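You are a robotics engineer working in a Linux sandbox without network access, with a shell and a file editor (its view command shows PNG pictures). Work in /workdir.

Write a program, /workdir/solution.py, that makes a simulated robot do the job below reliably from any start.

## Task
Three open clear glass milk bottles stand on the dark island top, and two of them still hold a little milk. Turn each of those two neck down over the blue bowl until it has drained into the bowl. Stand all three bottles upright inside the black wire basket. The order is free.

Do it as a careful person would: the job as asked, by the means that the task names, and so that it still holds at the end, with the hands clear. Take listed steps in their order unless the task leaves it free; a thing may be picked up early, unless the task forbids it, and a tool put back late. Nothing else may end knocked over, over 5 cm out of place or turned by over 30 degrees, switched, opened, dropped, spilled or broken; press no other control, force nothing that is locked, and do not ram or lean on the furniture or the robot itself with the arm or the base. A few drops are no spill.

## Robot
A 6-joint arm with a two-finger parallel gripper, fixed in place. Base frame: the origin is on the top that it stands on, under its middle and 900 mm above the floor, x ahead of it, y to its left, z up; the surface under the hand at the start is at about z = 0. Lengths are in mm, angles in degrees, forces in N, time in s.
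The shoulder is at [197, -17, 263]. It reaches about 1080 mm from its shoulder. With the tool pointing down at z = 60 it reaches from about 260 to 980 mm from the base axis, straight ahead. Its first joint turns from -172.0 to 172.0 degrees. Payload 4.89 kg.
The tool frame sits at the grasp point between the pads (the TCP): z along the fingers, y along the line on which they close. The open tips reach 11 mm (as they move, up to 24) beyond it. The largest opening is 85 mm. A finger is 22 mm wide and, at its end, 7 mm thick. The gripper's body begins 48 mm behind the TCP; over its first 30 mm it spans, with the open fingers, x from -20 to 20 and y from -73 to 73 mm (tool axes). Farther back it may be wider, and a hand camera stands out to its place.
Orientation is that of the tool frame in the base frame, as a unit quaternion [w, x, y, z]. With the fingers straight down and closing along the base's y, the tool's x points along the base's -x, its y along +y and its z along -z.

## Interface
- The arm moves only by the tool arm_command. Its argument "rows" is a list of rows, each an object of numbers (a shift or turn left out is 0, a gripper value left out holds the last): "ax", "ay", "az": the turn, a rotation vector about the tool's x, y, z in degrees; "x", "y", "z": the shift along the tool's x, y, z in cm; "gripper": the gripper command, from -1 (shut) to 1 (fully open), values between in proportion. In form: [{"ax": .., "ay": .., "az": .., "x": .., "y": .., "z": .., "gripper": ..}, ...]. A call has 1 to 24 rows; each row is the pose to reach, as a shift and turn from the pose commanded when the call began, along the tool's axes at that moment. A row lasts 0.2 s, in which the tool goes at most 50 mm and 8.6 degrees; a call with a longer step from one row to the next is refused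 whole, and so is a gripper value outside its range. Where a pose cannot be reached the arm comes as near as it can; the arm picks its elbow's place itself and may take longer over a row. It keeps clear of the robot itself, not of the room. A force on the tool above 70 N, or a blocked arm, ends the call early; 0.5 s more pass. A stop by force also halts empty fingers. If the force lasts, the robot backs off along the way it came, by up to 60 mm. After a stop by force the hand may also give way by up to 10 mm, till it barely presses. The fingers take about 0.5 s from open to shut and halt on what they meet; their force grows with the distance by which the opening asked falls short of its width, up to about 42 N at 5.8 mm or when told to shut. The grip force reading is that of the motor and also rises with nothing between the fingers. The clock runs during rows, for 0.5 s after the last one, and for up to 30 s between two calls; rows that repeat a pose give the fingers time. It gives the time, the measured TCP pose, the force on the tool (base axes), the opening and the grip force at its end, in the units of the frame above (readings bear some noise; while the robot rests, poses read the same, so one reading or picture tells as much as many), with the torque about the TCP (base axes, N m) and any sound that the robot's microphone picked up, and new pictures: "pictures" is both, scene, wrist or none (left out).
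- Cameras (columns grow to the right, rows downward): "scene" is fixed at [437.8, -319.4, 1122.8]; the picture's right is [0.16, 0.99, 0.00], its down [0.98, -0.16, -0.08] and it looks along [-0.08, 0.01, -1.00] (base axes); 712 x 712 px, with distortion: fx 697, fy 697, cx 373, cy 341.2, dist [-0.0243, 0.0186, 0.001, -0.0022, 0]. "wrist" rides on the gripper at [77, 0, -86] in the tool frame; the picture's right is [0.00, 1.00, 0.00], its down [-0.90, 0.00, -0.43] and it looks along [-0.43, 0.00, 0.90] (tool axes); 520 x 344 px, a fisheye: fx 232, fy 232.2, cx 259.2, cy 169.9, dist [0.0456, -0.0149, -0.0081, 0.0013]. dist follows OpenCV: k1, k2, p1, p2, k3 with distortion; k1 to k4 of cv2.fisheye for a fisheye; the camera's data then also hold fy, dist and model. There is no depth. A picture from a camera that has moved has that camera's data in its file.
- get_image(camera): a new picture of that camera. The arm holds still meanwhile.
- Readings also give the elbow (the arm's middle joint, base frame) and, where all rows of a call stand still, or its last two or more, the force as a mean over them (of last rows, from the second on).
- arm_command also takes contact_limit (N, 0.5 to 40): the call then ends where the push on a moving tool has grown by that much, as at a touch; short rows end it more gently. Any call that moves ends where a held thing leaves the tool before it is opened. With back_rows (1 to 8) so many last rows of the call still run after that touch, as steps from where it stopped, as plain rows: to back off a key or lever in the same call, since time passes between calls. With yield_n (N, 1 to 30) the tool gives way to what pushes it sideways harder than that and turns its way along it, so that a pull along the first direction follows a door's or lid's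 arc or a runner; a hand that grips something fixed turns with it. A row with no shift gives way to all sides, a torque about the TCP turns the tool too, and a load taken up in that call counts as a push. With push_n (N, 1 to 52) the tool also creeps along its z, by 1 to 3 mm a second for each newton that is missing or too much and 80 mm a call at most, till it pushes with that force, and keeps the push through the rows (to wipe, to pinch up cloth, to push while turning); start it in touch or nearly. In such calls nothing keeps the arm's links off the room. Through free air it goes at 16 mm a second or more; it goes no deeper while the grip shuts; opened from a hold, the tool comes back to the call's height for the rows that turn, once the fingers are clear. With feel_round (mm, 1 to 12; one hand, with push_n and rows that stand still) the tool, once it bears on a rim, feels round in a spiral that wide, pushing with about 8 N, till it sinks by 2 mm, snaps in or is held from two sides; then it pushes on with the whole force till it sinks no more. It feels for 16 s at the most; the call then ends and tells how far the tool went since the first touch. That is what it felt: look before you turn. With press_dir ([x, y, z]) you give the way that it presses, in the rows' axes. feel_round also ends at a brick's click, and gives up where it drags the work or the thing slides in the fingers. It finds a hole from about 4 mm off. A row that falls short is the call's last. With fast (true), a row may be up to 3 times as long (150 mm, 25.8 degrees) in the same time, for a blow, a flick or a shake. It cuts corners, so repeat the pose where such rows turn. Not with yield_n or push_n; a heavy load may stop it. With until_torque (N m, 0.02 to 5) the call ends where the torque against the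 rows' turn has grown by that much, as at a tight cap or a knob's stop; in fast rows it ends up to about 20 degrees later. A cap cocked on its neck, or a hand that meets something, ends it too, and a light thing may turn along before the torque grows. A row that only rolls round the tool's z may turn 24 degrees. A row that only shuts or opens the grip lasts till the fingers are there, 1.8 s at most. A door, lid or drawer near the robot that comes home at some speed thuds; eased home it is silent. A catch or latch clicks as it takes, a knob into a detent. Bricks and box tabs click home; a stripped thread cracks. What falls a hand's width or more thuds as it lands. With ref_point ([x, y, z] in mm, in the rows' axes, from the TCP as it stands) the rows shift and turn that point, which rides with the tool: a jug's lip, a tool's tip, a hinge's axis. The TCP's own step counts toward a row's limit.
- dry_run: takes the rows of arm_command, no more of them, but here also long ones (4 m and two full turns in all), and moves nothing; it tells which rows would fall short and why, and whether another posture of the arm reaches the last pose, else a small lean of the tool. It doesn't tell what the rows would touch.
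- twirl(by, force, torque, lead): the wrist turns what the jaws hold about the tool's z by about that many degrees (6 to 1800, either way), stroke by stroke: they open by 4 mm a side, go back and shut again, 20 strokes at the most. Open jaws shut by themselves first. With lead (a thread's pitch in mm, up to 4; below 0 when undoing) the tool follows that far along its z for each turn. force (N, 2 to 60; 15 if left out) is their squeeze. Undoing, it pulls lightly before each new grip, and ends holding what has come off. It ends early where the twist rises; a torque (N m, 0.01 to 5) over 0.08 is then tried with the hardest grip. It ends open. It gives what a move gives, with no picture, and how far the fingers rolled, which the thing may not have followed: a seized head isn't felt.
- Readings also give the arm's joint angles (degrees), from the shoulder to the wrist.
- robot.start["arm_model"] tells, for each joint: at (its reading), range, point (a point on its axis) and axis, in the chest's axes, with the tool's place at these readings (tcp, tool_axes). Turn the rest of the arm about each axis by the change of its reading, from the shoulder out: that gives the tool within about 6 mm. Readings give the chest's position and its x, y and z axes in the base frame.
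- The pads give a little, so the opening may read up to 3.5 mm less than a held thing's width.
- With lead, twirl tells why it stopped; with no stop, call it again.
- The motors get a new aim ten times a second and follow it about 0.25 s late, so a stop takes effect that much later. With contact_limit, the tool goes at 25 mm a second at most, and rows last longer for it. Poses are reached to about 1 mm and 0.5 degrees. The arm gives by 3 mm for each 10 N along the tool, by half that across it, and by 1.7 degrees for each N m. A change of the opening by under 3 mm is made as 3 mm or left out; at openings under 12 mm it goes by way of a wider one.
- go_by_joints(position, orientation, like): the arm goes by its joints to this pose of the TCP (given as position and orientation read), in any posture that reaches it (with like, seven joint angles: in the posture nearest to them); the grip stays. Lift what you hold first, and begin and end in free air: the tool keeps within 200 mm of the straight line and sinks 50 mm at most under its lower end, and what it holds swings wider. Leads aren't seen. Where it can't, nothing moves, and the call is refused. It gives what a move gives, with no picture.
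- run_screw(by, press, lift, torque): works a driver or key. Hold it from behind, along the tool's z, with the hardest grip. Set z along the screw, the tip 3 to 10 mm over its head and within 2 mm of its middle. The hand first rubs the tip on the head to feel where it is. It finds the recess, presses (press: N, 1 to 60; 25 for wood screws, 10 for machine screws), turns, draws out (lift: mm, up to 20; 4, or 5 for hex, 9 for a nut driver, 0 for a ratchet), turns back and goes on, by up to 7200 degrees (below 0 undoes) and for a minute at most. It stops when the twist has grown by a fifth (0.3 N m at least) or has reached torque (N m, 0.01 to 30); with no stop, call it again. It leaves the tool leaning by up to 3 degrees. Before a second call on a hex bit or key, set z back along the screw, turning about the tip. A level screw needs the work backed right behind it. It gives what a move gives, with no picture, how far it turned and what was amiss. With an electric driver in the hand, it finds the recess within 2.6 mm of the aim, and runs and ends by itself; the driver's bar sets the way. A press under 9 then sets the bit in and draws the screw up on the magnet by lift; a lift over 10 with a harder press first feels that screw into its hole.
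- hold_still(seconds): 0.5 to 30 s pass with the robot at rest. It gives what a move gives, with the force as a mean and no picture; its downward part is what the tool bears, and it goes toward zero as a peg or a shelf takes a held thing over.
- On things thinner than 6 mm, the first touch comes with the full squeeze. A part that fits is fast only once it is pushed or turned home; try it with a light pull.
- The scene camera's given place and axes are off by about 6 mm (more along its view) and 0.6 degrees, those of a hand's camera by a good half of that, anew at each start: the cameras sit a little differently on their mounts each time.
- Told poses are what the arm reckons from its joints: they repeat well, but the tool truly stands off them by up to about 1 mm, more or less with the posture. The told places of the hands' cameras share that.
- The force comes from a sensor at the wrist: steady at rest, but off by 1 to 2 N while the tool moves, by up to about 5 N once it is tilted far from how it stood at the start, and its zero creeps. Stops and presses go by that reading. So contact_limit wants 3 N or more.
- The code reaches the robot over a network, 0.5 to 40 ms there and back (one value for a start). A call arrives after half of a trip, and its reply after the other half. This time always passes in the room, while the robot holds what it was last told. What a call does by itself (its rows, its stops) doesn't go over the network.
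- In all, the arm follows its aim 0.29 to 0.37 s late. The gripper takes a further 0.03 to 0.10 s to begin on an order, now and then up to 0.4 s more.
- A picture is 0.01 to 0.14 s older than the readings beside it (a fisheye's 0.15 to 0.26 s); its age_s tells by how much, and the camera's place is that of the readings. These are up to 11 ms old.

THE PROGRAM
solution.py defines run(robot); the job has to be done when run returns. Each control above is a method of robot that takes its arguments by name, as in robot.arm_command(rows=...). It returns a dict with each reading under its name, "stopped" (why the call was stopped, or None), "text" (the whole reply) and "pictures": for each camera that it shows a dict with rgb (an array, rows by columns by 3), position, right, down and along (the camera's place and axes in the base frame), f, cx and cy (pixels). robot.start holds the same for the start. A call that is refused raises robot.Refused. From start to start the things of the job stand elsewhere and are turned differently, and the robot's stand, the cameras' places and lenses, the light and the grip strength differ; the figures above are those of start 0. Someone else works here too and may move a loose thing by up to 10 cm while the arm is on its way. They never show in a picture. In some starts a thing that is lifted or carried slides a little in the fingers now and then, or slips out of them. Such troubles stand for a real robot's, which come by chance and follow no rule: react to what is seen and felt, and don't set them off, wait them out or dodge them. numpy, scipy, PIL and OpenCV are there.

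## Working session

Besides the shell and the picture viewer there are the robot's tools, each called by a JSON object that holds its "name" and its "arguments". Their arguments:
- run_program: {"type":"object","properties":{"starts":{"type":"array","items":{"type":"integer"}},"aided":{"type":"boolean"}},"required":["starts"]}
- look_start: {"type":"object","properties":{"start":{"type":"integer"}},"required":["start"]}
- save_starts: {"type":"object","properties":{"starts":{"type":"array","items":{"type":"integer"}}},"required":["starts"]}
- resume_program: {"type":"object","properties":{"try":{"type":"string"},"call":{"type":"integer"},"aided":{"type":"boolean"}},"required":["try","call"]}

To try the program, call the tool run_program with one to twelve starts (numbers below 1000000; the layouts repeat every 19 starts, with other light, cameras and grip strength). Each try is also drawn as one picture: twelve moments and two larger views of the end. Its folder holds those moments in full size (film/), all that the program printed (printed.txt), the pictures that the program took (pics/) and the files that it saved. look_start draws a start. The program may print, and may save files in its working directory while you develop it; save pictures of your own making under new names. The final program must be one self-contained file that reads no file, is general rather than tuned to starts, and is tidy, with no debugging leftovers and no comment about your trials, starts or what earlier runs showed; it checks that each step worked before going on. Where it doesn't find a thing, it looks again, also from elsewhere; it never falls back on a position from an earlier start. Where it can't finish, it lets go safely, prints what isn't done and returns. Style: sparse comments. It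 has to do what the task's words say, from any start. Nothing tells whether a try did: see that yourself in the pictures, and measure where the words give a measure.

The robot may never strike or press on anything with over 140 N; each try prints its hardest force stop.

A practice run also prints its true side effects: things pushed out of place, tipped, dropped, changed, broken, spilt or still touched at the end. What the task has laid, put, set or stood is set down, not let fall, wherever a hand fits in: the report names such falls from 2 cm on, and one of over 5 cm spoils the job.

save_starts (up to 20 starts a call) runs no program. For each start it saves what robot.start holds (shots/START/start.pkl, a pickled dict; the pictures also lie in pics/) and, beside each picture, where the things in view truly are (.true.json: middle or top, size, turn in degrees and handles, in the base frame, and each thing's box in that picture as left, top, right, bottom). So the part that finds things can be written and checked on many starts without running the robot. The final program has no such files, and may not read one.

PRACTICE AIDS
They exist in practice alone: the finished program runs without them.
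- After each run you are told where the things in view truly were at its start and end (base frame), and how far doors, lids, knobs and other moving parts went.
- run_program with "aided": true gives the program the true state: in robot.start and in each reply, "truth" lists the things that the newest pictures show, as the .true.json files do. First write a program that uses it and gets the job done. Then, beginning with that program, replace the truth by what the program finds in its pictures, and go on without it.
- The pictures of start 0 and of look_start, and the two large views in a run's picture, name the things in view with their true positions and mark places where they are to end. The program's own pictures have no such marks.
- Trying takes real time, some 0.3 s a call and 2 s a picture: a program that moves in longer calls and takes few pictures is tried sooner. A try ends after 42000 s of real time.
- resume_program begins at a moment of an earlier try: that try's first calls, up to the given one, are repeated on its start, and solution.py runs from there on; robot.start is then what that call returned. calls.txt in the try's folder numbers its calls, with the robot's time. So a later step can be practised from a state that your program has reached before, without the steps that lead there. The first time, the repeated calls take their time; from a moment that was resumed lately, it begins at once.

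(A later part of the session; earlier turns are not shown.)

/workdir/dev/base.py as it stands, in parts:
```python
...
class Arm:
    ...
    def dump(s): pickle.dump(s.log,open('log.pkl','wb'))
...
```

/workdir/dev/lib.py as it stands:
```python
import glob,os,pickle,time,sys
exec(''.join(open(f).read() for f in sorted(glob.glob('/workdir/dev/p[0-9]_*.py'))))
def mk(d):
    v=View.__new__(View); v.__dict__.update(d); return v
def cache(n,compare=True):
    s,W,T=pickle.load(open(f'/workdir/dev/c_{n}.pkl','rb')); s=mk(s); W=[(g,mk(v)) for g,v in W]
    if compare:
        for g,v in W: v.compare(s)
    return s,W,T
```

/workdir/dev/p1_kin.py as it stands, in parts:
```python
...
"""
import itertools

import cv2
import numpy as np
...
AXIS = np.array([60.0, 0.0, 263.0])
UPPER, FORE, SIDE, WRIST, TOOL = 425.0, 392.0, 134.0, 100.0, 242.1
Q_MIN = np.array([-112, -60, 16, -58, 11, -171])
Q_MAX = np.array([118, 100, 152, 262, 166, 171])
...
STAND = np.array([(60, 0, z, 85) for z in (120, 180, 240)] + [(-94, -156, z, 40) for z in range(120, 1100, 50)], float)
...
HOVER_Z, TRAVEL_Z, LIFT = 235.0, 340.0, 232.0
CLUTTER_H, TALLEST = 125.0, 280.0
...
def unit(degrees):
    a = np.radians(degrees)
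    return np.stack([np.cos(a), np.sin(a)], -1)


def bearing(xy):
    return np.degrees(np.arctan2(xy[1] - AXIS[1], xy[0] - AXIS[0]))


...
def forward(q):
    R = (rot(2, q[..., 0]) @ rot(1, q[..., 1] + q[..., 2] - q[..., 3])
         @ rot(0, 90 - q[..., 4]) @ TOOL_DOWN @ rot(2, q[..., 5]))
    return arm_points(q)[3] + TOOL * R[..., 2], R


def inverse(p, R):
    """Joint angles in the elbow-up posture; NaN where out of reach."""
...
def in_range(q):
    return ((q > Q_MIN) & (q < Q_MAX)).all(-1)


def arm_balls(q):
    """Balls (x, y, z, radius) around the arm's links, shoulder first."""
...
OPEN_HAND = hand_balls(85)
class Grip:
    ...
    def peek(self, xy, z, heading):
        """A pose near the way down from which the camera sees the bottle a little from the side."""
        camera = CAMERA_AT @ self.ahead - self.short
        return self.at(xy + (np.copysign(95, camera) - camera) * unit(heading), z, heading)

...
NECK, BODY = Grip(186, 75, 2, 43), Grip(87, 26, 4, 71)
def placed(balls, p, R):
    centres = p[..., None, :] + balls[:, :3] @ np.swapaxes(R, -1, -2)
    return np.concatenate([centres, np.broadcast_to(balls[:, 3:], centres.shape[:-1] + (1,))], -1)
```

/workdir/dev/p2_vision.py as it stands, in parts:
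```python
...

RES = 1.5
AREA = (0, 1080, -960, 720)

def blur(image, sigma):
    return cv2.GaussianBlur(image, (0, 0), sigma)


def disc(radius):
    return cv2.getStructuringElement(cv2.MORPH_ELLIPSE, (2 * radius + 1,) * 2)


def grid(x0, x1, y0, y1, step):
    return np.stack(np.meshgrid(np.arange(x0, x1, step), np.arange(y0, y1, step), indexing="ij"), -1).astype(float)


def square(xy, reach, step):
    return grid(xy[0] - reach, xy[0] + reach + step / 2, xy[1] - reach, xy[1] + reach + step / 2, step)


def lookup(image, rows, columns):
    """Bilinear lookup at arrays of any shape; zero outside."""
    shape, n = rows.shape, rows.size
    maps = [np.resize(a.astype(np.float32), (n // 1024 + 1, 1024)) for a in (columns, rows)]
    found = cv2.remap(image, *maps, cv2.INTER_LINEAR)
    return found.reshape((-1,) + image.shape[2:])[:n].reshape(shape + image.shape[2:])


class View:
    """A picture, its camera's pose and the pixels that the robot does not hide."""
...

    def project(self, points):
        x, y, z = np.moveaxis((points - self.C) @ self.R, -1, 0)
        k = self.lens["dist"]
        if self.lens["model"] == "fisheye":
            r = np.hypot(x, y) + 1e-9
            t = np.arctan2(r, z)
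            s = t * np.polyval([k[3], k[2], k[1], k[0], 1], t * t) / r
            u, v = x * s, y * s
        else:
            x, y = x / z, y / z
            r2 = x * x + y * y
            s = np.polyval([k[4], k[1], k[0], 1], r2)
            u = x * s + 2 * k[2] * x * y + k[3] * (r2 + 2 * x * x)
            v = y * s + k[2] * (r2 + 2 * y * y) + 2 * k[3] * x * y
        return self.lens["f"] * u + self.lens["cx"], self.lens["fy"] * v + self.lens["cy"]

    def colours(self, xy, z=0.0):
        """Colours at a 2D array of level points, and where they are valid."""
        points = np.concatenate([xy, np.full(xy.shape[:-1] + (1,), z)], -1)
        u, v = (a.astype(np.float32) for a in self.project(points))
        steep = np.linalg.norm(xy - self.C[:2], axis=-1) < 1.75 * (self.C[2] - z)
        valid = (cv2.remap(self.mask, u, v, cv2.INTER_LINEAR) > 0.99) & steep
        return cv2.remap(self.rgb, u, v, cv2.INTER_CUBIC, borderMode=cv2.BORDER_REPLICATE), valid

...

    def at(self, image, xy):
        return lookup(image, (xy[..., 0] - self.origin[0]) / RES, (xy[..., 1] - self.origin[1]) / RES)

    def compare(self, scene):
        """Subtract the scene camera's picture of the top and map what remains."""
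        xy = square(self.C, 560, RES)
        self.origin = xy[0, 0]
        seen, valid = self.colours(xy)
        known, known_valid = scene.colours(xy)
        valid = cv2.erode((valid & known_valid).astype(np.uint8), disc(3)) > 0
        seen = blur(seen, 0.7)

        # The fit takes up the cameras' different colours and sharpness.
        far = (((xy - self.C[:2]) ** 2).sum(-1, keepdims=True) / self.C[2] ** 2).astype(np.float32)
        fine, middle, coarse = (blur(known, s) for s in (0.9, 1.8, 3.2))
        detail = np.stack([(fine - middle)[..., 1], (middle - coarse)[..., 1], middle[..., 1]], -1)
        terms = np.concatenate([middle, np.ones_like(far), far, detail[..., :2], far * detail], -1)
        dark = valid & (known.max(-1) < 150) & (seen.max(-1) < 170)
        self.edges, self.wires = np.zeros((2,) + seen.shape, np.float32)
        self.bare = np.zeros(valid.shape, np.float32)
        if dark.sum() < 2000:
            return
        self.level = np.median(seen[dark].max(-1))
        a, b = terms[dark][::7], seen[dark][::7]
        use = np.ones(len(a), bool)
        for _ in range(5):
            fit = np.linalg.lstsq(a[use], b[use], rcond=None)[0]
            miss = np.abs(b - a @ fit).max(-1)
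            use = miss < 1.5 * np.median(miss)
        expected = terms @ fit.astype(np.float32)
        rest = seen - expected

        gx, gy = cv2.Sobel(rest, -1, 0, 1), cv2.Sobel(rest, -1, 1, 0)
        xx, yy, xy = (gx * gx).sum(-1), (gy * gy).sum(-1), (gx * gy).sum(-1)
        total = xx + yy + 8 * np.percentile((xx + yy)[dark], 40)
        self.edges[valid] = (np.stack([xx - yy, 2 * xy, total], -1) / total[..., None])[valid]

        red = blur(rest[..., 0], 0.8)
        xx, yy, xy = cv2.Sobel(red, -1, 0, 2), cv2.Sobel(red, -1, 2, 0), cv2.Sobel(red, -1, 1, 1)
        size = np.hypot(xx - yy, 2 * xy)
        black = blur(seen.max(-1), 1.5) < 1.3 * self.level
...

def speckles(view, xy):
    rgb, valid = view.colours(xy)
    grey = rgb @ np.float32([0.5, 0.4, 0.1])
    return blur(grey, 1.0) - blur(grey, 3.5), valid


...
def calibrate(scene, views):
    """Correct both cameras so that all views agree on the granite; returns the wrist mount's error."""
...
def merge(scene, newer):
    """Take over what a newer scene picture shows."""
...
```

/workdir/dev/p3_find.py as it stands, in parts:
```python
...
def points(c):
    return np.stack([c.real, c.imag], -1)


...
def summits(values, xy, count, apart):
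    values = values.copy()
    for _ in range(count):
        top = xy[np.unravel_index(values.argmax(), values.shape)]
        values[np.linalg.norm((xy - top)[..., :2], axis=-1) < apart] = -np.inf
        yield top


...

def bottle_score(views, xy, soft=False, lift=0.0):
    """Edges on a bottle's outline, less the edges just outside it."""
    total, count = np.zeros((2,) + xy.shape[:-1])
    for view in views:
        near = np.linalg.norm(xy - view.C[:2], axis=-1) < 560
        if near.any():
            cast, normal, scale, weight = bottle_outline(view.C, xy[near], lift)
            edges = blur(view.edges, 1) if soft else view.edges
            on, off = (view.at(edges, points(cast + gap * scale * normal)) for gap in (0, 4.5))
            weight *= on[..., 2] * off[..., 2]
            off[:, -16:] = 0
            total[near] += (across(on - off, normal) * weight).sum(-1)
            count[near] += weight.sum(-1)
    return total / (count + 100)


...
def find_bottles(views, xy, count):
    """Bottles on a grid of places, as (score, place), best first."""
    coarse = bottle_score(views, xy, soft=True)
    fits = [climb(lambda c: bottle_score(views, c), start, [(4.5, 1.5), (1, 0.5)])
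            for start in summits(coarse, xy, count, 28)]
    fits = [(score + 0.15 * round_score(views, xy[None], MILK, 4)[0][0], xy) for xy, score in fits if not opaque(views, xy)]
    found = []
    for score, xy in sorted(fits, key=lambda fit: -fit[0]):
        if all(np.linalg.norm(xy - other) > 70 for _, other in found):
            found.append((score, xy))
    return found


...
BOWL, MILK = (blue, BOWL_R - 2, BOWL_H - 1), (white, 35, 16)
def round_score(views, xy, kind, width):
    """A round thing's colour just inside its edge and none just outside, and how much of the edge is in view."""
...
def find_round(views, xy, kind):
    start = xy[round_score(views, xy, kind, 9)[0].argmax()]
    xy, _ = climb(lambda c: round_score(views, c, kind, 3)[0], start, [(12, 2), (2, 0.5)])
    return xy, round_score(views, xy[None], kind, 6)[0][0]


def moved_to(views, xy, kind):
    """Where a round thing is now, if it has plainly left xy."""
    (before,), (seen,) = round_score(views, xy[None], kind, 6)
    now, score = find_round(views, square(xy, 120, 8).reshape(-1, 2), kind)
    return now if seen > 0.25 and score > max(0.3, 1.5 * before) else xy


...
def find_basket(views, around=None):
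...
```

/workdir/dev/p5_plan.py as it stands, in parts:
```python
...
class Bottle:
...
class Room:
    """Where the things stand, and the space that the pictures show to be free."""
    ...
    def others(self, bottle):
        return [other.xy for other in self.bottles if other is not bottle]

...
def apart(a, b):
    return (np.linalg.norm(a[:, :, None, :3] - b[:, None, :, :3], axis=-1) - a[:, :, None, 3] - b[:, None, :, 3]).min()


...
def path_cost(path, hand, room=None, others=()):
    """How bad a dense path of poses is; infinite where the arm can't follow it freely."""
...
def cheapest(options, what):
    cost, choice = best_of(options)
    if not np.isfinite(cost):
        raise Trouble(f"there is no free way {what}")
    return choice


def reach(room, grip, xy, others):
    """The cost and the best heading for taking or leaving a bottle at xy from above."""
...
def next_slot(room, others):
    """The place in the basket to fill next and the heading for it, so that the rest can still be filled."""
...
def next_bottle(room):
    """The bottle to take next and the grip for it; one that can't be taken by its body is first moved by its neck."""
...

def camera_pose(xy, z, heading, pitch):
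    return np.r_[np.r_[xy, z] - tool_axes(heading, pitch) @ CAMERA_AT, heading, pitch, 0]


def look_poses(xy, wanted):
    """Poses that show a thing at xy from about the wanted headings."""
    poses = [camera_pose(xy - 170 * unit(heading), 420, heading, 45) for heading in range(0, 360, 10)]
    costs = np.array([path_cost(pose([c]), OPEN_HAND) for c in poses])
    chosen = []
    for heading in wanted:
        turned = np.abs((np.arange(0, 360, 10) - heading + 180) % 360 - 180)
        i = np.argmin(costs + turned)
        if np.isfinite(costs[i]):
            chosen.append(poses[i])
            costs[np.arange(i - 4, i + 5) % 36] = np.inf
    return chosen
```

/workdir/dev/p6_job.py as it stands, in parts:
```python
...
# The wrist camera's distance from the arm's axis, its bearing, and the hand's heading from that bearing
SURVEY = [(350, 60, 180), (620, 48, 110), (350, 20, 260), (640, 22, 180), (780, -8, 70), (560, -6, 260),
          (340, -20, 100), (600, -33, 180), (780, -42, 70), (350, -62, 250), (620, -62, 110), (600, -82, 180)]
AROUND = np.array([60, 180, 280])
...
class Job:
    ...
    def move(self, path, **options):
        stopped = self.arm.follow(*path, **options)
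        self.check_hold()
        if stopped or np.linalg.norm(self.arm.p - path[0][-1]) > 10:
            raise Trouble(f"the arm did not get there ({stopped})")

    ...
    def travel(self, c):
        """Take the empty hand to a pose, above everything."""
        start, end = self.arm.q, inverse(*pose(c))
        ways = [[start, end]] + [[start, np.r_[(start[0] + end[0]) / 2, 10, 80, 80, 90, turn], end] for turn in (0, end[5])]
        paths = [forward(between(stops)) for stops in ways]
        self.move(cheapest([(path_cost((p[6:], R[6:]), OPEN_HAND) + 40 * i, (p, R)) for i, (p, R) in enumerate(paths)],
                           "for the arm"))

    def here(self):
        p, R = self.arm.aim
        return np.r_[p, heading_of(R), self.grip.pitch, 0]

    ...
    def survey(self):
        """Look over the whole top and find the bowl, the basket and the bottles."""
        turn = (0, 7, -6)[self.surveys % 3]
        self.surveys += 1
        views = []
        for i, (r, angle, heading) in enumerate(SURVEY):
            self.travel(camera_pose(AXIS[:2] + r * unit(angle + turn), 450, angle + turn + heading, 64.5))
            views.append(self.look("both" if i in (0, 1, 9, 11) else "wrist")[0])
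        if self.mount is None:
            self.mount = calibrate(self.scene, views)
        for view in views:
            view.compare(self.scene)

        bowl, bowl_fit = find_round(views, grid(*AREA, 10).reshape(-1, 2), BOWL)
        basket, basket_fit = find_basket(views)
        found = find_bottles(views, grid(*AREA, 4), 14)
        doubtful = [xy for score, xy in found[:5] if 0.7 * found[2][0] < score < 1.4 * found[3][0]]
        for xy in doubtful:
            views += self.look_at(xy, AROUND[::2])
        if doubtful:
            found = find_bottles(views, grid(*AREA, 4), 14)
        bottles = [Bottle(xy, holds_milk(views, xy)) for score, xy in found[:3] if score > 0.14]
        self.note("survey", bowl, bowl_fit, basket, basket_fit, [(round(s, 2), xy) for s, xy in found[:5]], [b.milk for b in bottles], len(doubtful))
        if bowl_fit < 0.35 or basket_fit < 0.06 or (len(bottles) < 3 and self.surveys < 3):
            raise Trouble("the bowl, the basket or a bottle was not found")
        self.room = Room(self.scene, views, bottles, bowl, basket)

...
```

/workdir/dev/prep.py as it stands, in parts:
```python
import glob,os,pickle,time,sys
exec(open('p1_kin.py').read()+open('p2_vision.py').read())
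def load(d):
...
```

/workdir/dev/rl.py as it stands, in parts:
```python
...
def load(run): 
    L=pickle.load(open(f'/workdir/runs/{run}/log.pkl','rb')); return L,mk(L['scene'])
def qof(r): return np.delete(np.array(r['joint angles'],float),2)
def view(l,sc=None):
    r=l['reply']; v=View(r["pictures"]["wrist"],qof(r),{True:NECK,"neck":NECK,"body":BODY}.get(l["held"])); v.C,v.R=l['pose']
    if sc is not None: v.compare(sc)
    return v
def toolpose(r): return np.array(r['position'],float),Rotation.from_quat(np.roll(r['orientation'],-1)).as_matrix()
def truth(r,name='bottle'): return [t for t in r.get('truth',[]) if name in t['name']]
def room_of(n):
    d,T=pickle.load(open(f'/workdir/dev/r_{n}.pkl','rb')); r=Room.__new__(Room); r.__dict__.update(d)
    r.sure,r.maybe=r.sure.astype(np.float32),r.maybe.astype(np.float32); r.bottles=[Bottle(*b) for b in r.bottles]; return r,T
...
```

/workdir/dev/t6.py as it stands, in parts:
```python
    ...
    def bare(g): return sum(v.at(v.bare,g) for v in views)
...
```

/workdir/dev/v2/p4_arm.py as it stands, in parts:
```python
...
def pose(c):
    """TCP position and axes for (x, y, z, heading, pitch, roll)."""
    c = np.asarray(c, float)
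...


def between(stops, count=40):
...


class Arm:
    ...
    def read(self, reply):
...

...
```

View /workdir/dev/a.png

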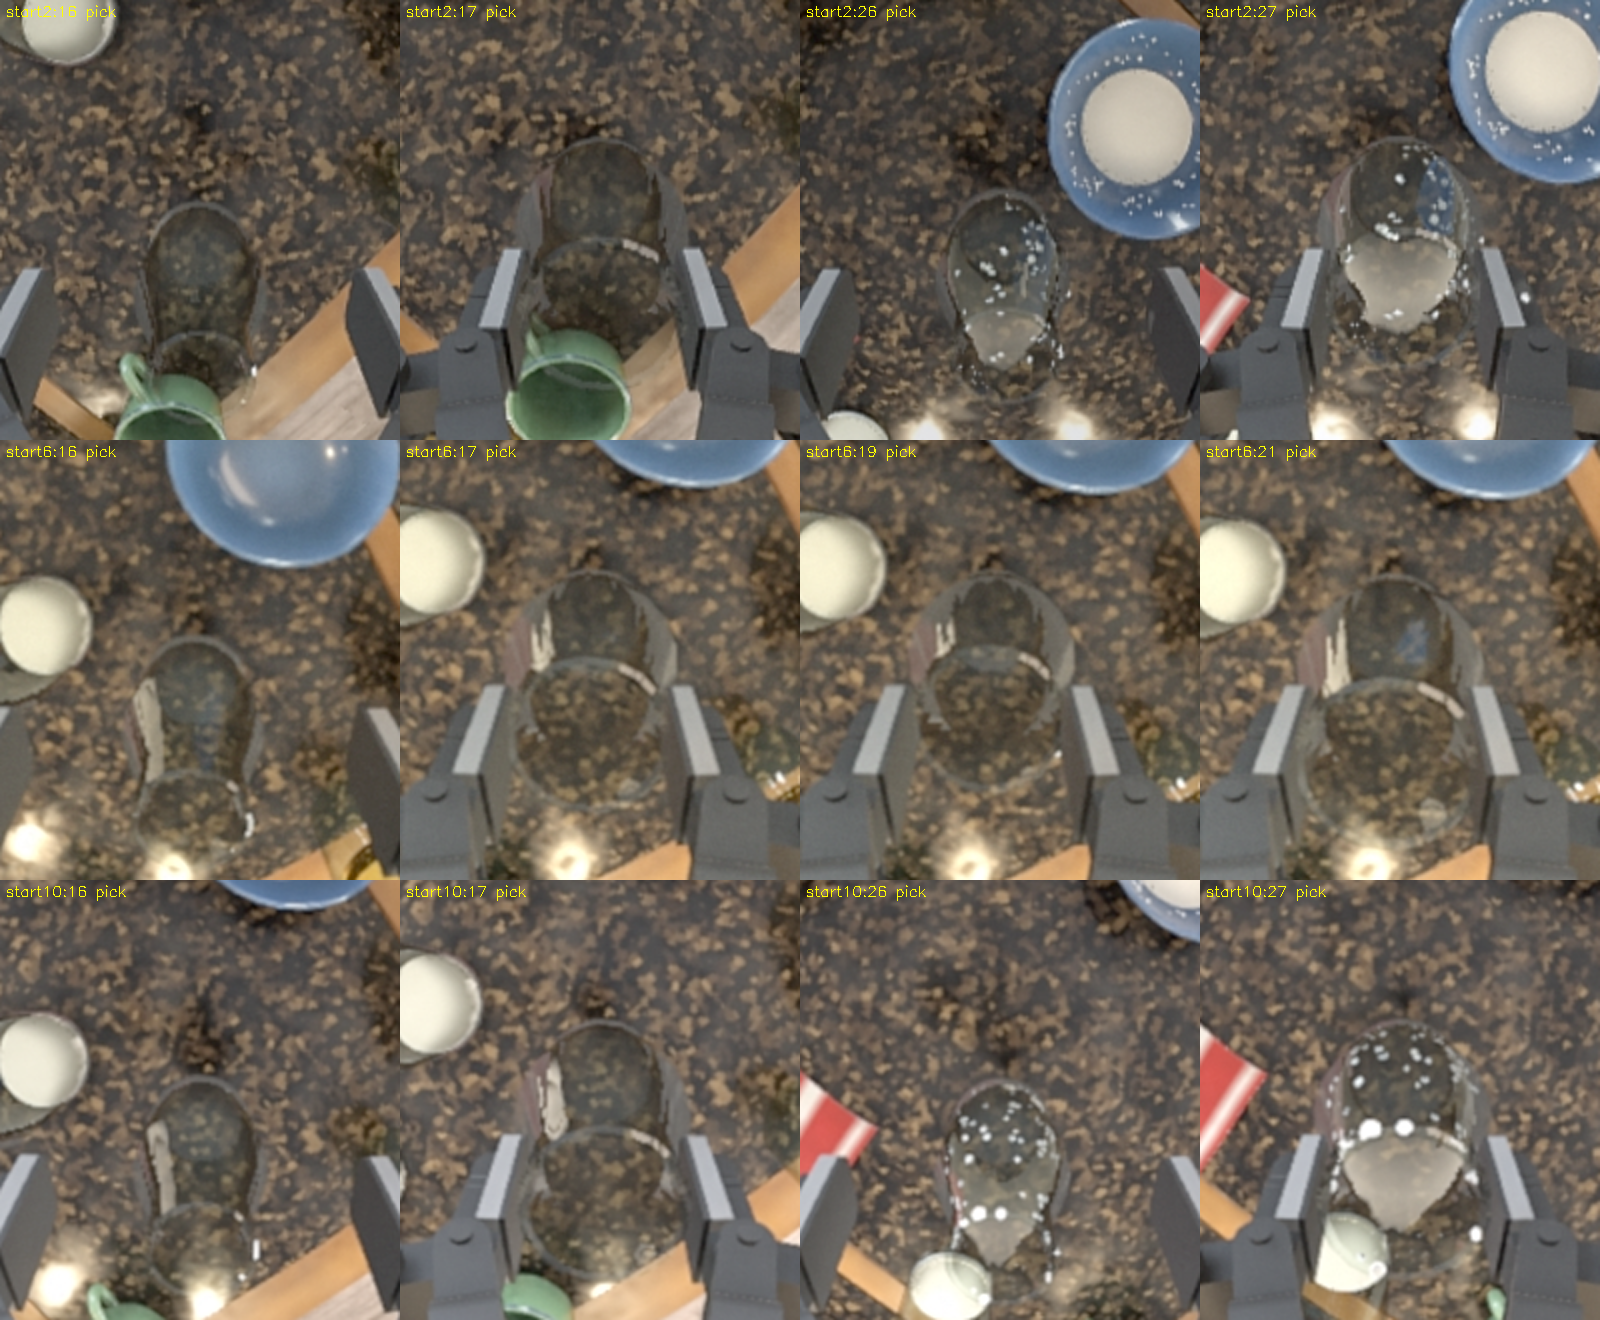

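```bash
cd /workdir/dev; cat > t15.py <<'EOF'
from rl import *
def parts(path,hand=OPEN_HAND):
    q = inverse(*path); arm, hand = arm_balls(q), placed(hand, *path); outer = np.concatenate([arm[:, 19:], hand], 1)
    return in_range(q).all(), np.array([apart(hand, arm[:, :19]), apart(hand[:, 7:], arm[:, 19:35]), apart(hand[:, 5:7], arm[:, 19:35]) + 16, apart(outer, STAND[None]), apart(arm[:, 6:19], STAND[None, 3:]), apart(arm[:, 30:], arm[:, :12]),(outer[..., 2] - outer[..., 3]).min() - TALLEST])
if __name__=='__main__':
  for turn in (0,7,-6):
    Q=[inverse(*pose(camera_pose(AXIS[:2] + r * unit(angle + turn), 450, angle + turn + heading, 64.5))) for r,angle,heading in SURVEY]
    for a,b in zip(Q,Q[1:]):
        p,R=forward(between([a,b])); c=path_cost((p[6:],R[6:]),OPEN_HAND)
        if c>20: print(turn,b,c,parts((p[6:],R[6:])))
  for run,i in (('015_start2',43),('015_start2',44),('015_start5',40),('015_start5',41)):
    L,sc=load(run); l=L['looks'][i]; print(run,l['tag'],qof(l['reply']))
    b=l['room']['basket'][:2]
    for c in look_poses(b,bearing(b)+AROUND): print(c,inverse(*pose(c)),path_cost(pose([c]),OPEN_HAND))
    P=[inverse(*pose(c)) for c in look_poses(b,bearing(b)+AROUND)]
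    for a,b in zip(P,P[1:]):
        p,R=forward(between([a,b])); print(parts((p[6:],R[6:])))
EOF
python t15.py
```

```text
0 [ 20.1 -13.9 120.1 101.4 115.1 -78.8] inf (True, array([237. ,  87.1,  74.4,  53.3,  18.3, 218.9,  38. ]))
7 [ 27.1 -13.9 120.1 101.4 115.1 -78.8] inf (True, array([237. ,  87.1,  74.4,  44.4,  13. , 218.9,  38. ]))
015_start2 basket_stays [-71.7  26.9  76.8 101.4 104.6 -81.9]
[ 182.7 -703.   304.7   20.    45.     0. ] [-103.    40.5   58.7   70.6   53.6   47.4] 50.16763379151127
[ 497.7 -618.6  304.7  190.    45.     0. ] [-53.3  55.8  32.   63.6 129.2 -54.6] 41.76460340164047
[ 418.3 -505.3  304.7  240.    45.     0. ] [ -52.4   19.1  105.9  145.8  130.8 -120.3] 38.65894629054549
(True, array([293.2,  84.5,  33.9, 101.5,  65. , 334.3, -40.1]))
(True, array([338.1,  46.8,  37.7, 163.4, 123.8, 260.3,   2. ]))
015_start2 survey [ 43.8  -0.5 103.4  78.4  96.9 -14.4]
[ 182.7 -703.   304.7   20.    45.     0. ] [-103.    40.5   58.7   70.6   53.6   47.4] 50.16763379151127
[ 497.7 -618.6  304.7  190.    45.     0. ] [-53.3  55.8  32.   63.6 129.2 -54.6] 41.76460340164047
[ 418.3 -505.3  304.7  240.    45.     0. ] [ -52.4   19.1  105.9  145.8  130.8 -120.3] 38.65894629054549
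(True, array([293.2,  84.5,  33.9, 101.5,  65. , 334.3, -40.1]))
(True, array([338.1,  46.8,  37.7, 163.4, 123.8, 260.3,   2. ]))
015_start5 basket_stays [-80.4  24.2  81.5 105.6 105.2 -90. ]
[  83.7 -724.5  304.7   20.    45.     0. ] [-109.6   46.5   47.3   61.3   57.    40.5] 53.556844441781934
[ 401.1 -668.5  304.7  180.    45.     0. ] [-61.7  55.3  32.7  62.6 128.5 -52.7] 40.40578077401865
[ 342.7 -543.1  304.7  230.    45.     0. ] [ -60.    18.6  105.9  143.4  131.6 -117.2] 38.65894629054549
(True, array([280. ,  86.5,  34.9,  94.3,  59.9, 345.6, -36.4]))
(True, array([341. ,  46. ,  37.4, 145.8, 105.2, 259.8,   2.4]))
015_start5 survey [ 44.1  -0.7 103.9  78.6  96.8 -14.4]
[  83.7 -724.5  304.7   20.    45.     0. ] [-109.6   46.5   47.3   61.3   57.    40.5] 53.556844441781934
[ 401.1 -668.5  304.7  180.    45.     0. ] [-61.7  55.3  32.7  62.6 128.5 -52.7] 40.40578077401865
[ 342.7 -543.1  304.7  230.    45.     0. ] [ -60.    18.6  105.9  143.4  131.6 -117.2] 38.65894629054549
(True, array([280. ,  86.5,  34.9,  94.3,  59.9, 345.6, -36.4]))
(True, array([341. ,  46. ,  37.4, 145.8, 105.2, 259.8,   2.4]))
```

```bash
cd /workdir/dev; python - <<'EOF'
s=open('p5_plan.py').read()
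s=s.replace('''def camera_pose(''','''def travel_paths(start, end):
    """Ways of the empty hand between two sets of joint angles, the plainest first."""
    swing = [np.r_[q[0], 15, 75, 85, 90, q[5]] for q in (start, end)]
    for stops in ([start, end], [start, np.mean(swing, 0), end], [start, *swing, end]):
        p, R = forward(between(stops))
        for arch in (0, 50, 110):
            yield p + np.outer(np.sin(np.linspace(0, np.pi, len(p))), (0, 0, arch)), R


def camera_pose(''')
s=s.replace("170 * unit(heading), 420, heading, 45","170 * unit(heading), 435, heading, 45")
open('p5_plan.py','w').write(s)
s=open('p6_job.py').read()
old=s[s.index("        start, end = self.arm.q, inverse(*pose(c))"):s.index("    def here(self)")]
s=s.replace(old,'''        paths = travel_paths(self.arm.q, inverse(*pose(c)))
        self.move(cheapest([(path_cost((p[6:], R[6:]), OPEN_HAND) + 12 * i, (p, R)) for i, (p, R) in enumerate(paths)],
                           "for the arm"))

''')
s=s.replace("(350, 20, 260)","(400, 20, 260)")
open('p6_job.py','w').write(s)
EOF
cat > t16.py <<'EOF'
from t15 import *
def best(a,b):
    cs=[path_cost((p[6:],R[6:]),OPEN_HAND)+12*i for i,(p,R) in enumerate(travel_paths(a,b))]; return int(np.argmin(cs)),min(cs)
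S={t:[inverse(*pose(camera_pose(AXIS[:2] + r * unit(angle + t), 450, angle + t + heading, 64.5))) for r,angle,heading in SURVEY] for t in (0,7,-6)}
for t,Q in S.items(): print(t,[(i,round(c)) for i,c in (best(a,b) for a,b in zip(Q,Q[1:]+Q[:1]))])
import glob
st=[pickle.load(open(f,'rb'))['joint angles'] for f in sorted(glob.glob('/workdir/shots/*/start.pkl'))]
print(len(st),[(i,round(c)) for i,c in (best(np.delete(np.array(q),2),S[0][0]) for q in st)])
rng=np.random.default_rng(0); P=[]
for n in range(19,38):
    room,T=room_of(n); Q=[S[0][0],S[0][-1]]
    for xy in [room.basket[:2]]+[b.xy+rng.uniform(-70,70,2) for b in room.bottles]:
        lp=look_poses(xy,bearing(xy)+AROUND)
        if len(lp)<3: print(n,'few',xy,len(lp))
        Q+=[inverse(*pose(c)) for c in lp]
    for b in room.bottles:
        for g in (NECK,BODY):
            c,h=reach(room,g,b.xy,room.others(b))
            if np.isfinite(c): Q.append(inverse(*pose(g.peek(b.xy,TRAVEL_Z,h))))
    xy,h=next_slot(room,[]); Q.append(inverse(*pose(NECK.at(xy,TRAVEL_Z,h))))
    res=[]
    for k in range(24):
        i,j=rng.choice(len(Q),2,replace=False); r=best(Q[i],Q[j]); res.append(r[0])
        if r[1]>100: print(n,i,j,Q[i],Q[j],r)
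    print(n,np.bincount(res,minlength=9),flush=True)
EOF
time python t16.py
```

```text
0 [(0, 0), (0, 0), (0, 0), (0, 3), (1, 12), (0, 0), (0, 0), (0, 4), (0, 0), (0, 0), (0, 0), (0, 0)]
7 [(0, 0), (0, 0), (0, 0), (0, 3), (1, 12), (0, 0), (0, 0), (0, 4), (0, 0), (0, 0), (0, 0), (0, 0)]
-6 [(0, 0), (0, 0), (0, 0), (0, 3), (1, 12), (0, 0), (0, 0), (0, 4), (0, 0), (0, 0), (0, 12), (0, 0)]
19 [(0, 0), (0, 0), (0, 0), (0, 0), (0, 0), (0, 0), (0, 0), (0, 0), (0, 0), (0, 0), (0, 0), (0, 0), (0, 0), (0, 0), (0, 0), (0, 0), (0, 0), (0, 0), (0, 0)]
19 5 1 [-102.2  -10.5  120.5   76.1   58.4   38. ] [-92.5  34.7  57.1  66.6  94.5  -9.5] (0, inf)
19 [14  6  4  0  0  0  0  0  0]
20 [18  4  2  0  0  0  0  0  0]
21 8 2 [-100.1   -8.5  120.6   85.5   52.3   50.7] [-103.    40.    57.4   68.8   53.6   47.5] (0, inf)
21 2 11 [-103.    40.    57.4   68.8   53.6   47.5] [-80.2  -8.2 120.4  85.4  52.3  50.5] (0, inf)
21 [16  6  2  0  0  0  0  0  0]
22 [ 9 13  2  0  0  0  0  0  0]
23 [11 10  3  0  0  0  0  0  0]
24 [15  7  2  0  0  0  0  0  0]
25 [16  6  2  0  0  0  0  0  0]
26 [14  7  3  0  0  0  0  0  0]
27 [12 10  1  1  0  0  0  0  0]
28 [ 8 10  4  1  1  0  0  0  0]
29 [17  6  1  0  0  0  0  0  0]
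30 [16  5  3  0  0  0  0  0  0]
31 [17  5  2  0  0  0  0  0  0]
32 [14  9  0  0  0  0  1  0  0]
33 [10 10  4  0  0  0  0  0  0]
34 [14  8  2  0  0  0  0  0  0]
35 [ 7 11  6  0  0  0  0  0  0]
36 [12 11  1  0  0  0  0  0  0]
37 [ 9 11  4  0  0  0  0  0  0]
real	0m34.596s
user	0m34.419s
sys	0m0.238s
```

```bash
cd /workdir/dev; cat > t17.py <<'EOF'
from t15 import *
for a,b in (([-102.2,-10.5,120.5,76.1,58.4,38.],[-92.5,34.7,57.1,66.6,94.5,-9.5]),([-103.,40.,57.4,68.8,53.6,47.5],[-80.2,-8.2,120.4,85.4,52.3,50.5])):
    a,b=np.array(a),np.array(b)
    print(parts(forward(a[None])),parts(forward(b[None])))
    for p,R in travel_paths(a,b): print(parts((p[6:],R[6:])))
EOF
python t17.py; python - <<'EOF'
import json,pickle
d=pickle.load(open('/workdir/shots/'+__import__('os').listdir('/workdir/shots')[0]+'/start.pkl','rb')); print([k for k in d]); print(d['text'][:1500])
EOF
```

```text
(True, array([156.1, 108.6,  99.5,  39.8, 176. , 221.1,  20.8])) (True, array([293.2, 119.9,  90.6,  87.5,  48.3, 331.9,  38.1]))
(True, array([210.1, 111.7,  90.6,  44.1,  19.2, 248.1,  32.2]))
(True, array([215.8, 111.7,  90.6,  44.3,  19.4, 254.7,  38.1]))
(True, array([224.7, 111.7,  90.6,  45.3,  19.3, 260.9,  38.1]))
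(True, array([201.4, 110.1,  90.6,  41.2,  18. , 241. ,  31.4]))
(True, array([204.2, 110.1,  90.6,  41.3,  17.8, 244.7,  38.1]))
(True, array([208.1, 110.1,  90.6,  41.9,  16.7, 249.2,  38.1]))
(True, array([200.5, 103.4,  90.6,  38.6,  21.1, 241. ,  33.3]))
(True, array([202.3, 103.4,  90.6,  38.7,  19.7, 243.4,  38.1]))
(True, array([204.8, 103.4,  90.6,  38.6,  14. , 246.4,  38.1]))
(True, array([340.3, 104.8, 103.5,  64.7,  27.5, 331.3,  20. ])) (True, array([204.2, 103.7, 105. ,  99.7, 143.5, 219.8,  20.4]))
(True, array([204.2, 103.7, 103.8,  55.9,  14.9, 219.8,  20.4]))
(True, array([204.2, 103.7, 103.8,  54.9,  14. , 219.8,  20.4]))
(True, array([204.2, 103.7, 103.8,  54.3,  13.4, 219.8,  20.4]))
(True, array([204.2, 100.5, 103.6,  55.3,  14.4, 219.8,  20.4]))
(True, array([204.2, 100.5, 103.6,  54.9,  14. , 219.8,  20.4]))
(True, array([204.2, 100.5, 103.6,  55.1,  14.3, 219.8,  20.4]))
(True, array([204.2, 100.1, 103.5,  36. ,  -3.6, 219.8,  20.4]))
(True, array([204.2, 100.1, 103.5,  36.1,  -3.6, 219.8,  20.4]))
(True, array([204.2, 100.1, 103.5,  36. ,  -3.6, 219.8,  20.4]))
['stopped', 'text', 'clock', 'position', 'orientation', 'ft_force', 'moment', 'gripper_width', 'finger_force', 'joint angles', 'elbow', 'chest position', 'chest axes', 'pictures', 'arm_model']
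clock: 0.0
position: [423.5, -407.0, 378.4]
orientation: [-0.001, 0.0, 1.0, 0.0]
ft_force: [0.0, 0.0, 0.0]
moment: [0.0, 0.0, 0.0]
gripper_width: 85.3
finger_force: 0.0
joint angles: [-62.4, 5.8, 0.0, 93.8, 99.5, 90.0, -62.4]
elbow: [86.0, -35.1, 685.9]
chest position: [0.2, 0.0, 263.0]
chest axes: [[1.0, 0.0, 0.0], [0.0, 1.0, 0.0], [0.0, 0.0, 1.0]]
```

```bash
cd /workdir/dev; sed -i 's/Q_MIN = np.array(\[-112,/Q_MIN = np.array([-96,/' p1_kin.py; (python t16.py > o1.txt & python t9.py 19 21 23 24 28 36 > o2.txt; wait); cat o1.txt o2.txt
cat > t18.py <<'EOF'
from rl import *
import resource,tracemalloc
def rss(t): print(t,resource.getrusage(resource.RUSAGE_SELF).ru_maxrss//1024,[x>>20 for x in tracemalloc.get_traced_memory()],round(time.time()-t0,1)); tracemalloc.reset_peak()
if not os.path.exists('sv.pkl'):
    L,sc=load('015_start10'); pickle.dump((L['start'],[l['reply'] for l in L['looks'][4:16]]),open('sv.pkl','wb')); sys.exit()
t0=time.time(); tracemalloc.start(); rss('base')
start,R=pickle.load(open('sv.pkl','rb')); scene=View(start['pictures']['scene'],qof(start)); views=[View(r['pictures']['wrist'],qof(r)) for r in R]
for r in R:
    if 'scene' in r['pictures']: merge(scene,View(r['pictures']['scene'],qof(r)))
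del R,start; rss('views')
m=calibrate(scene,views); rss('calib')
for v in views: v.compare(scene)
rss('compare')
print(find_round(views, grid(*AREA, 10).reshape(-1, 2), BOWL)); rss('bowl')
b=find_basket(views); print(b); rss('basket')
f=find_bottles(views, grid(*AREA, 4), 14); print(f[:5]); rss('bottles')
room=Room(scene,views,[Bottle(xy,True) for s,xy in f[:3]],np.array([390,99.]),b[0]); rss('room')
next_bottle(room); rss('plan')
EOF
python t18.py; python t18.py
```

```text
0 [(0, 0), (0, 0), (0, 0), (0, 3), (1, 12), (0, 0), (0, 0), (0, 4), (0, 0), (0, 4), (0, 8), (0, 0)]
7 [(0, 0), (0, 0), (0, 0), (0, 3), (1, 12), (0, 0), (0, 0), (0, 4), (0, 0), (0, 1), (0, 5), (0, 0)]
19 | N 0/104 S0 c0 | B 9/149 c4 P e145 z112,124,172 A0 c4 | N 0/203 S5 c4 | B 3/42 c0 P e145 z112,124,172 A0 c0 | N 0/114 S12 c0 t21
21 | N 0/106 S2 c2 | B 0/84 c0 P e145 z108,120,172 A0 c0 | N 0/149 S4 c4 | B 6/58 c2 P e145 z108,120,172 A0 c2 | N 0/123 S12 c0 t22
23 | N 0/70 S3 c1 | B 9/57 c4 P e145 z108,120,172 A0 c4 | N 0/116 S5 c5 | N 0/74 A58 c0 | B 1/35 c0 P e145 z108,120,172 A0 c0 | N 0/88 S12 c0 t27
24 | N 0/94 S4 c0 | B 2/78 c0 P e145 z108,120,172 A0 c0 | N 0/176 S9 c8 | B 3/39 c0 P e145 z108,120,172 A0 c0 | N 0/113 S16 c2 t21
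28 | N 1/79 S3 c3 | B 29/18 c0 P e145 z108,120,172 A51 c0 | N 0/99 S8 c7 | B 1/45 c0 P e145 z108,120,172 A0 c0 | N 0/142 S15 c1 t22
36 | N 0/64 S3 c1 | B 1/96 c0 P e145 z112,132,172 A0 c0 | N 0/136 S5 c5 | B 1/46 c0 P e145 z112,132,172 A0 c0 | N 0/116 S12 c0 t23
base 95 [0, 0] 0.0
views 183 [42, 76] 0.6
calib 197 [42, 81] 4.7
compare 589 [324, 449] 9.1
(array([390.,  99.]), 0.8065600187882133)
bowl 624 [324, 460] 11.2
(array([ 325.5, -560. ,    0. ]), 0.15808412341684802)
basket 624 [324, 384] 15.3
[(0.3657756765480246, array([ 420.5, -144.5])), (0.28676748687283626, array([ 479.5, -280. ])), (0.24359796139109907, array([530., -80.])), (0.13404196568987908, array([ 353.5, -820. ])), (0.12661581753602064, array([179. ,  30.5]))]
bottles 880 [324, 690] 17.3
room 880 [346, 403] 17.8
plan 880 [346, 354] 33.9Traceback (most recent call last):
  File "/workdir/dev/t16.py", line 5, in <module>
    for t,Q in S.items(): print(t,[(i,round(c)) for i,c in (best(a,b) for a,b in zip(Q,Q[1:]+Q[:1]))])
                                      ~~~~~^^^
OverflowError: cannot convert float infinity to integer
```

```bash
cd /workdir/dev; python - <<'EOF'
s=open('p2_vision.py').read()
old=s[s.index("    def at(self, image, xy):"):s.index("def speckles")]
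new='''    def at(self, image, xy):
        return lookup(image, (xy[..., 0] - self.origin[0]) / RES, (xy[..., 1] - self.origin[1]) / RES) / np.float32(FULL)

    def compare(self, scene):
        """Subtract the scene camera's picture of the top and map the edges, wires and bare spots that remain."""
        xy = square(self.C, 560, 16)
        shared = np.vstack([xy[self.colours(xy)[1] & scene.colours(xy)[1]], self.C[:2]])
        self.origin, end = shared.min(0) - 24, shared.max(0) + 24
        xy = np.float32(grid(self.origin[0], end[0], self.origin[1], end[1], RES))
        seen, valid = self.colours(xy)
        known, known_valid = scene.colours(xy)
        valid = cv2.erode((valid & known_valid).astype(np.uint8), disc(3)) > 0
        dark = valid & (known.max(-1) < 150) & (seen.max(-1) < 170)
        self.edges, self.wires = np.zeros((2,) + seen.shape, np.int16)
        self.bare = np.zeros(valid.shape, np.int16)
        if dark.sum() < 2000:
            return
        seen = blur(seen, 0.7)
        self.level = np.median(seen[dark].max(-1))
        expected = imitate(seen, known, np.float32(((xy - self.C[:2]) ** 2).sum(-1, keepdims=True) / self.C[2] ** 2), dark)
        rest = seen - expected

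        gx, gy = cv2.Sobel(rest, -1, 0, 1), cv2.Sobel(rest, -1, 1, 0)
        xx, yy, xy = (gx * gx).sum(-1), (gy * gy).sum(-1), (gx * gy).sum(-1)
        total = xx + yy + 8 * np.percentile((xx + yy)[dark], 40)
        self.edges[valid] = FULL * (np.stack([xx - yy, 2 * xy, total], -1) / total[..., None])[valid]

        red = blur(rest[..., 0], 0.8)
        xx, yy, xy = cv2.Sobel(red, -1, 0, 2), cv2.Sobel(red, -1, 2, 0), cv2.Sobel(red, -1, 1, 1)
        size = np.hypot(xx - yy, 2 * xy)
        black = blur(seen.max(-1), 1.5) < 1.3 * self.level
        weight = (xx + yy > 0) * black / (size + 3 * np.percentile(size[dark], 40))
        self.wires[valid] = FULL * np.stack([(xx - yy) * weight, 2 * xy * weight, np.ones_like(weight)], -1)[valid]

        a, b = (blur(image[..., 1], 0.8) - blur(image[..., 1], 3) for image in (expected, seen))
        aa, bb, ab = (blur(product, 3.5) for product in (a * a, b * b, a * b))
        alike = ab > 0.72 * np.sqrt(aa * bb + 1e-6) + 0.02 * np.median(aa[dark])
        near = blur(np.abs(rest).max(-1) / (blur(expected.max(-1), 3) + self.level), 1.5) < 0.2
        self.bare[cv2.erode((valid & alike & near).astype(np.uint8), disc(2)) > 0] = FULL
        return rest, expected, valid


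def imitate(seen, known, far, where):
    """The known picture with the colours and the sharpness of the seen one."""
    fine, middle, coarse = (blur(known, s) for s in (0.9, 1.8, 3.2))
    detail = np.stack([(fine - middle)[..., 1], (middle - coarse)[..., 1], middle[..., 1]], -1)
    terms = np.concatenate([middle, np.ones_like(far), far, detail[..., :2], far * detail], -1)
    some = np.flatnonzero(where)[::7]
    a, b = terms.reshape(where.size, -1)[some], seen.reshape(-1, 3)[some]
    use = np.ones(len(a), bool)
    for _ in range(5):
        fit = np.linalg.lstsq(a[use], b[use], rcond=None)[0]
        miss = np.abs(b - a @ fit).max(-1)
        use = miss < 1.5 * np.median(miss)
    return terms @ np.float32(fit)


'''
s=s.replace(old,new)
s=s.replace("RES = 1.5\n","RES, FULL = 1.5, 10000  # the maps' cell size, and the whole number that stands for 1 in them\n")
old=s[s.index("    def project(self, points):"):s.index("        if self.lens[\"model\"] == \"fisheye\":\n            r = np.hypot")]
s=s.replace(old,'''    def project(self, points):
        x, y, z = np.moveaxis(np.float32(points - self.C) @ np.float32(self.R), -1, 0)
        k = [float(k) for k in self.lens["dist"]]
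''')
s=s.replace("s = t * np.polyval([k[3], k[2], k[1], k[0], 1], t * t) / r","s = t * np.polyval(np.float32([k[3], k[2], k[1], k[0], 1]), t * t) / r")
s=s.replace("s = np.polyval([k[4], k[1], k[0], 1], r2)","s = np.polyval(np.float32([k[4], k[1], k[0], 1]), r2)")
s=s.replace('''        points = np.concatenate([xy, np.full(xy.shape[:-1] + (1,), z)], -1)
        u, v = (a.astype(np.float32) for a in self.project(points))
''','''        u, v = np.float32(self.project(np.concatenate([xy, np.full_like(xy[..., :1], z)], -1)))
''')
s=s.replace('''def lookup(''','''def piecewise(function, xy):
    """Apply a function to many places, a few thousand at a time to spare memory."""
    flat = xy.reshape(-1, 2)
    return np.concatenate([function(flat[i:i + 4000]) for i in range(0, len(flat), 4000)]).reshape(xy.shape[:-1])


def lookup(''')
open('p2_vision.py','w').write(s)

s=open('p3_find.py').read()
s=s.replace('''            edges = blur(view.edges, 1) if soft else view.edges
            on, off = (view.at(edges, points(cast + gap * scale * normal)) for gap in (0, 4.5))''','''            on, off = (view.at(view.edges, points(cast + gap * scale * normal)) for gap in (0, 4.5))''')
s=s.replace("def bottle_score(views, xy, soft=False, lift=0.0):","def bottle_score(views, xy, lift=0.0):")
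s=s.replace("    coarse = bottle_score(views, xy, soft=True)\n","""    soft = [SimpleNamespace(C=view.C, at=view.at, edges=blur(view.edges, 1)) for view in views]
    coarse = piecewise(lambda c: bottle_score(soft, c), xy)
""")
s=s.replace("    start = xy[round_score(views, xy, kind, 9)[0].argmax()]","    start = next(summits(piecewise(lambda c: round_score(views, c, kind, 9)[0], xy), xy, 1, 0))")
s=s.replace("square(xy, 120, 8).reshape(-1, 2)","square(xy, 120, 8)")
open('p3_find.py','w').write(s)
s=open('p1_kin.py').read()
s=s.replace("import itertools\n","import itertools\nfrom types import SimpleNamespace\n")
open('p1_kin.py','w').write(s)
s=open('p6_job.py').read()
s=s.replace("grid(*AREA, 10).reshape(-1, 2)","grid(*AREA, 10)").replace("(0, 7, -6)","(0, 8, 4)")
open('p6_job.py','w').write(s)
EOF
sed -i 's/(0,7,-6)/(0,8,4)/' t16.py; python t18.py & python t16.py > o1.txt; wait; cat o1.txt
```

```text
base 95 [0, 0] 0.0
views 184 [42, 76] 0.6
calib 186 [42, 69] 5.0
compare 291 [105, 168] 8.9
(array([390.,  99.]), 0.8065600187882133)
bowl 291 [105, 129] 10.7
(array([ 325., -560.,    0.]), 0.159534288421103)
basket 291 [105, 161] 14.7
[(0.36393784706506, array([ 420.5, -144.5])), (0.28196468402580577, array([ 479.5, -280.5])), (0.2375078792744514, array([530., -80.])), (0.12490421896602759, array([ 450.5, -490. ])), (0.11695160106706873, array([178.5,  31. ]))]
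bottles 291 [106, 150] 16.7
room 329 [127, 185] 17.4
plan 329 [127, 136] 34.3
0 [(0, 0), (0, 0), (0, 0), (0, 3), (1, 12), (0, 0), (0, 0), (0, 4), (0, 0), (0, 4), (0, 8), (0, 0)]
8 [(0, 0), (0, 0), (0, 0), (0, 3), (1, 12), (0, 0), (0, 0), (0, 4), (0, 0), (0, 0), (0, 4), (0, 0)]
4 [(0, 0), (0, 0), (0, 0), (0, 3), (1, 12), (0, 0), (0, 0), (0, 4), (0, 0), (0, 2), (0, 6), (0, 0)]
19 [(0, 0), (0, 0), (0, 0), (0, 0), (0, 0), (0, 0), (0, 0), (0, 0), (0, 0), (0, 0), (0, 0), (0, 0), (0, 0), (0, 0), (0, 0), (0, 0), (0, 0), (0, 0), (0, 0)]
19 [13  6  5  0  0  0  0  0  0]
20 [18  4  2  0  0  0  0  0  0]
21 [13  7  4  0  0  0  0  0  0]
22 [ 8 11  5  0  0  0  0  0  0]
23 [11 10  3  0  0  0  0  0  0]
24 few [ 237. -668.] 2
24 [18  4  2  0  0  0  0  0  0]
25 [16  6  2  0  0  0  0  0  0]
26 [14  7  3  0  0  0  0  0  0]
27 [12 10  1  1  0  0  0  0  0]
28 few [ 254. -647.] 2
28 [10  9  5  0  0  0  0  0  0]
29 [17  6  1  0  0  0  0  0  0]
30 [16  5  3  0  0  0  0  0  0]
31 [17  6  1  0  0  0  0  0  0]
32 [14 10  0  0  0  0  0  0  0]
33 [10 10  4  0  0  0  0  0  0]
34 [13  7  4  0  0  0  0  0  0]
35 [ 7 11  6  0  0  0  0  0  0]
36 [10 11  3  0  0  0  0  0  0]
37 [ 9 11  4  0  0  0  0  0  0]
```

```bash
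cd /workdir/dev; cat > mkclose.py <<'EOF'
from rl import *
out=[]
for run in sys.argv[2:]:
    L,sc=load(run); ref=None
    for i,l in enumerate(L['looks']):
        if l['tag'] in('pick','grasp','hover','shut','lifted') and 'scene' not in l['reply']['pictures']:
            r=l['reply']; p,R=toolpose(r); ts=truth(r)
            if ts:
                t=min(ts,key=lambda t:np.linalg.norm(np.array(t['centre'][:2])-p[:2]))
                b=min(l['room']['bottles'],key=lambda b:np.linalg.norm(b[0]-t['centre'][:2]))
                sc.rgb,sc.mask=np.float32(ref[0]),np.float32(ref[1])
                v=view(l); got=v.compare(sc)
                out.append(dict(id=f'{run[:3]}.{run[9:]}:{i}',tag=l['tag'],v=v.__dict__,rest=np.float16(got[0]),expected=np.float16(got[1]),valid=got[2],true=np.array(t['centre']),tilt=t['tilt'],held=l['held'],milk=bool(b[1]),known=b[0],p=p,R=R))
        if l.get('ref'): ref=l['ref']
pickle.dump(out,open(sys.argv[1],'wb')); print(len(out))
EOF
rm -f c_*.pkl.bak; python mkclose.py close.pkl 015_start2 015_start4 015_start5 015_start6 015_start8 015_start10
cat > t19.py <<'EOF'
from rl import *
D=pickle.load(open('close.pkl','rb')); ims=[]
for held,milk,cond in ((None,False,lambda d:True),('neck',False,lambda d:d['true'][2]>127),('body',True,lambda d:d['true'][2]>127)):
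    acc=[]
    for d in D:
        if d['held']!=held or d['milk']!=milk or not cond(d): continue
        v=mk(d['v']); xy=d['true'][:2]; a=(xy-v.C[:2]); a/=np.linalg.norm(a); b=np.array([-a[1],a[0]])
        g=grid(-60,230,-110,110,0.6); P=xy+g[...,:1]*a+g[...,1:]*b
        e=v.at(v.edges,P); c=(e[...,0]+1j*e[...,1])*np.conj(complex(*a))**2
        rest=v.at(np.float32(d['rest'])*FULL,P)/v.level; ok=v.at(np.float32(d['valid'])*FULL,P)
        acc.append(np.dstack([c.real,c.imag,np.clip(rest,-.6,.6)*ok[...,None],ok]))
    m=np.mean(acc,0); print(held,len(acc))
    mag=np.hypot(m[...,0],m[...,1]); hsv=np.uint8(np.dstack([(np.arctan2(m[...,1],m[...,0])/np.pi*90)%180,200+0*mag,np.clip(mag*500,0,255)]))
    ims.append(np.vstack([cv2.cvtColor(hsv,cv2.COLOR_HSV2BGR),np.uint8(np.clip(128+m[...,4:1:-1]*300,0,255))]))
cv2.imwrite('a.png',np.hstack(ims))
EOF
python t19.py
```

```text
80
None 23
neck 18
body 12
```

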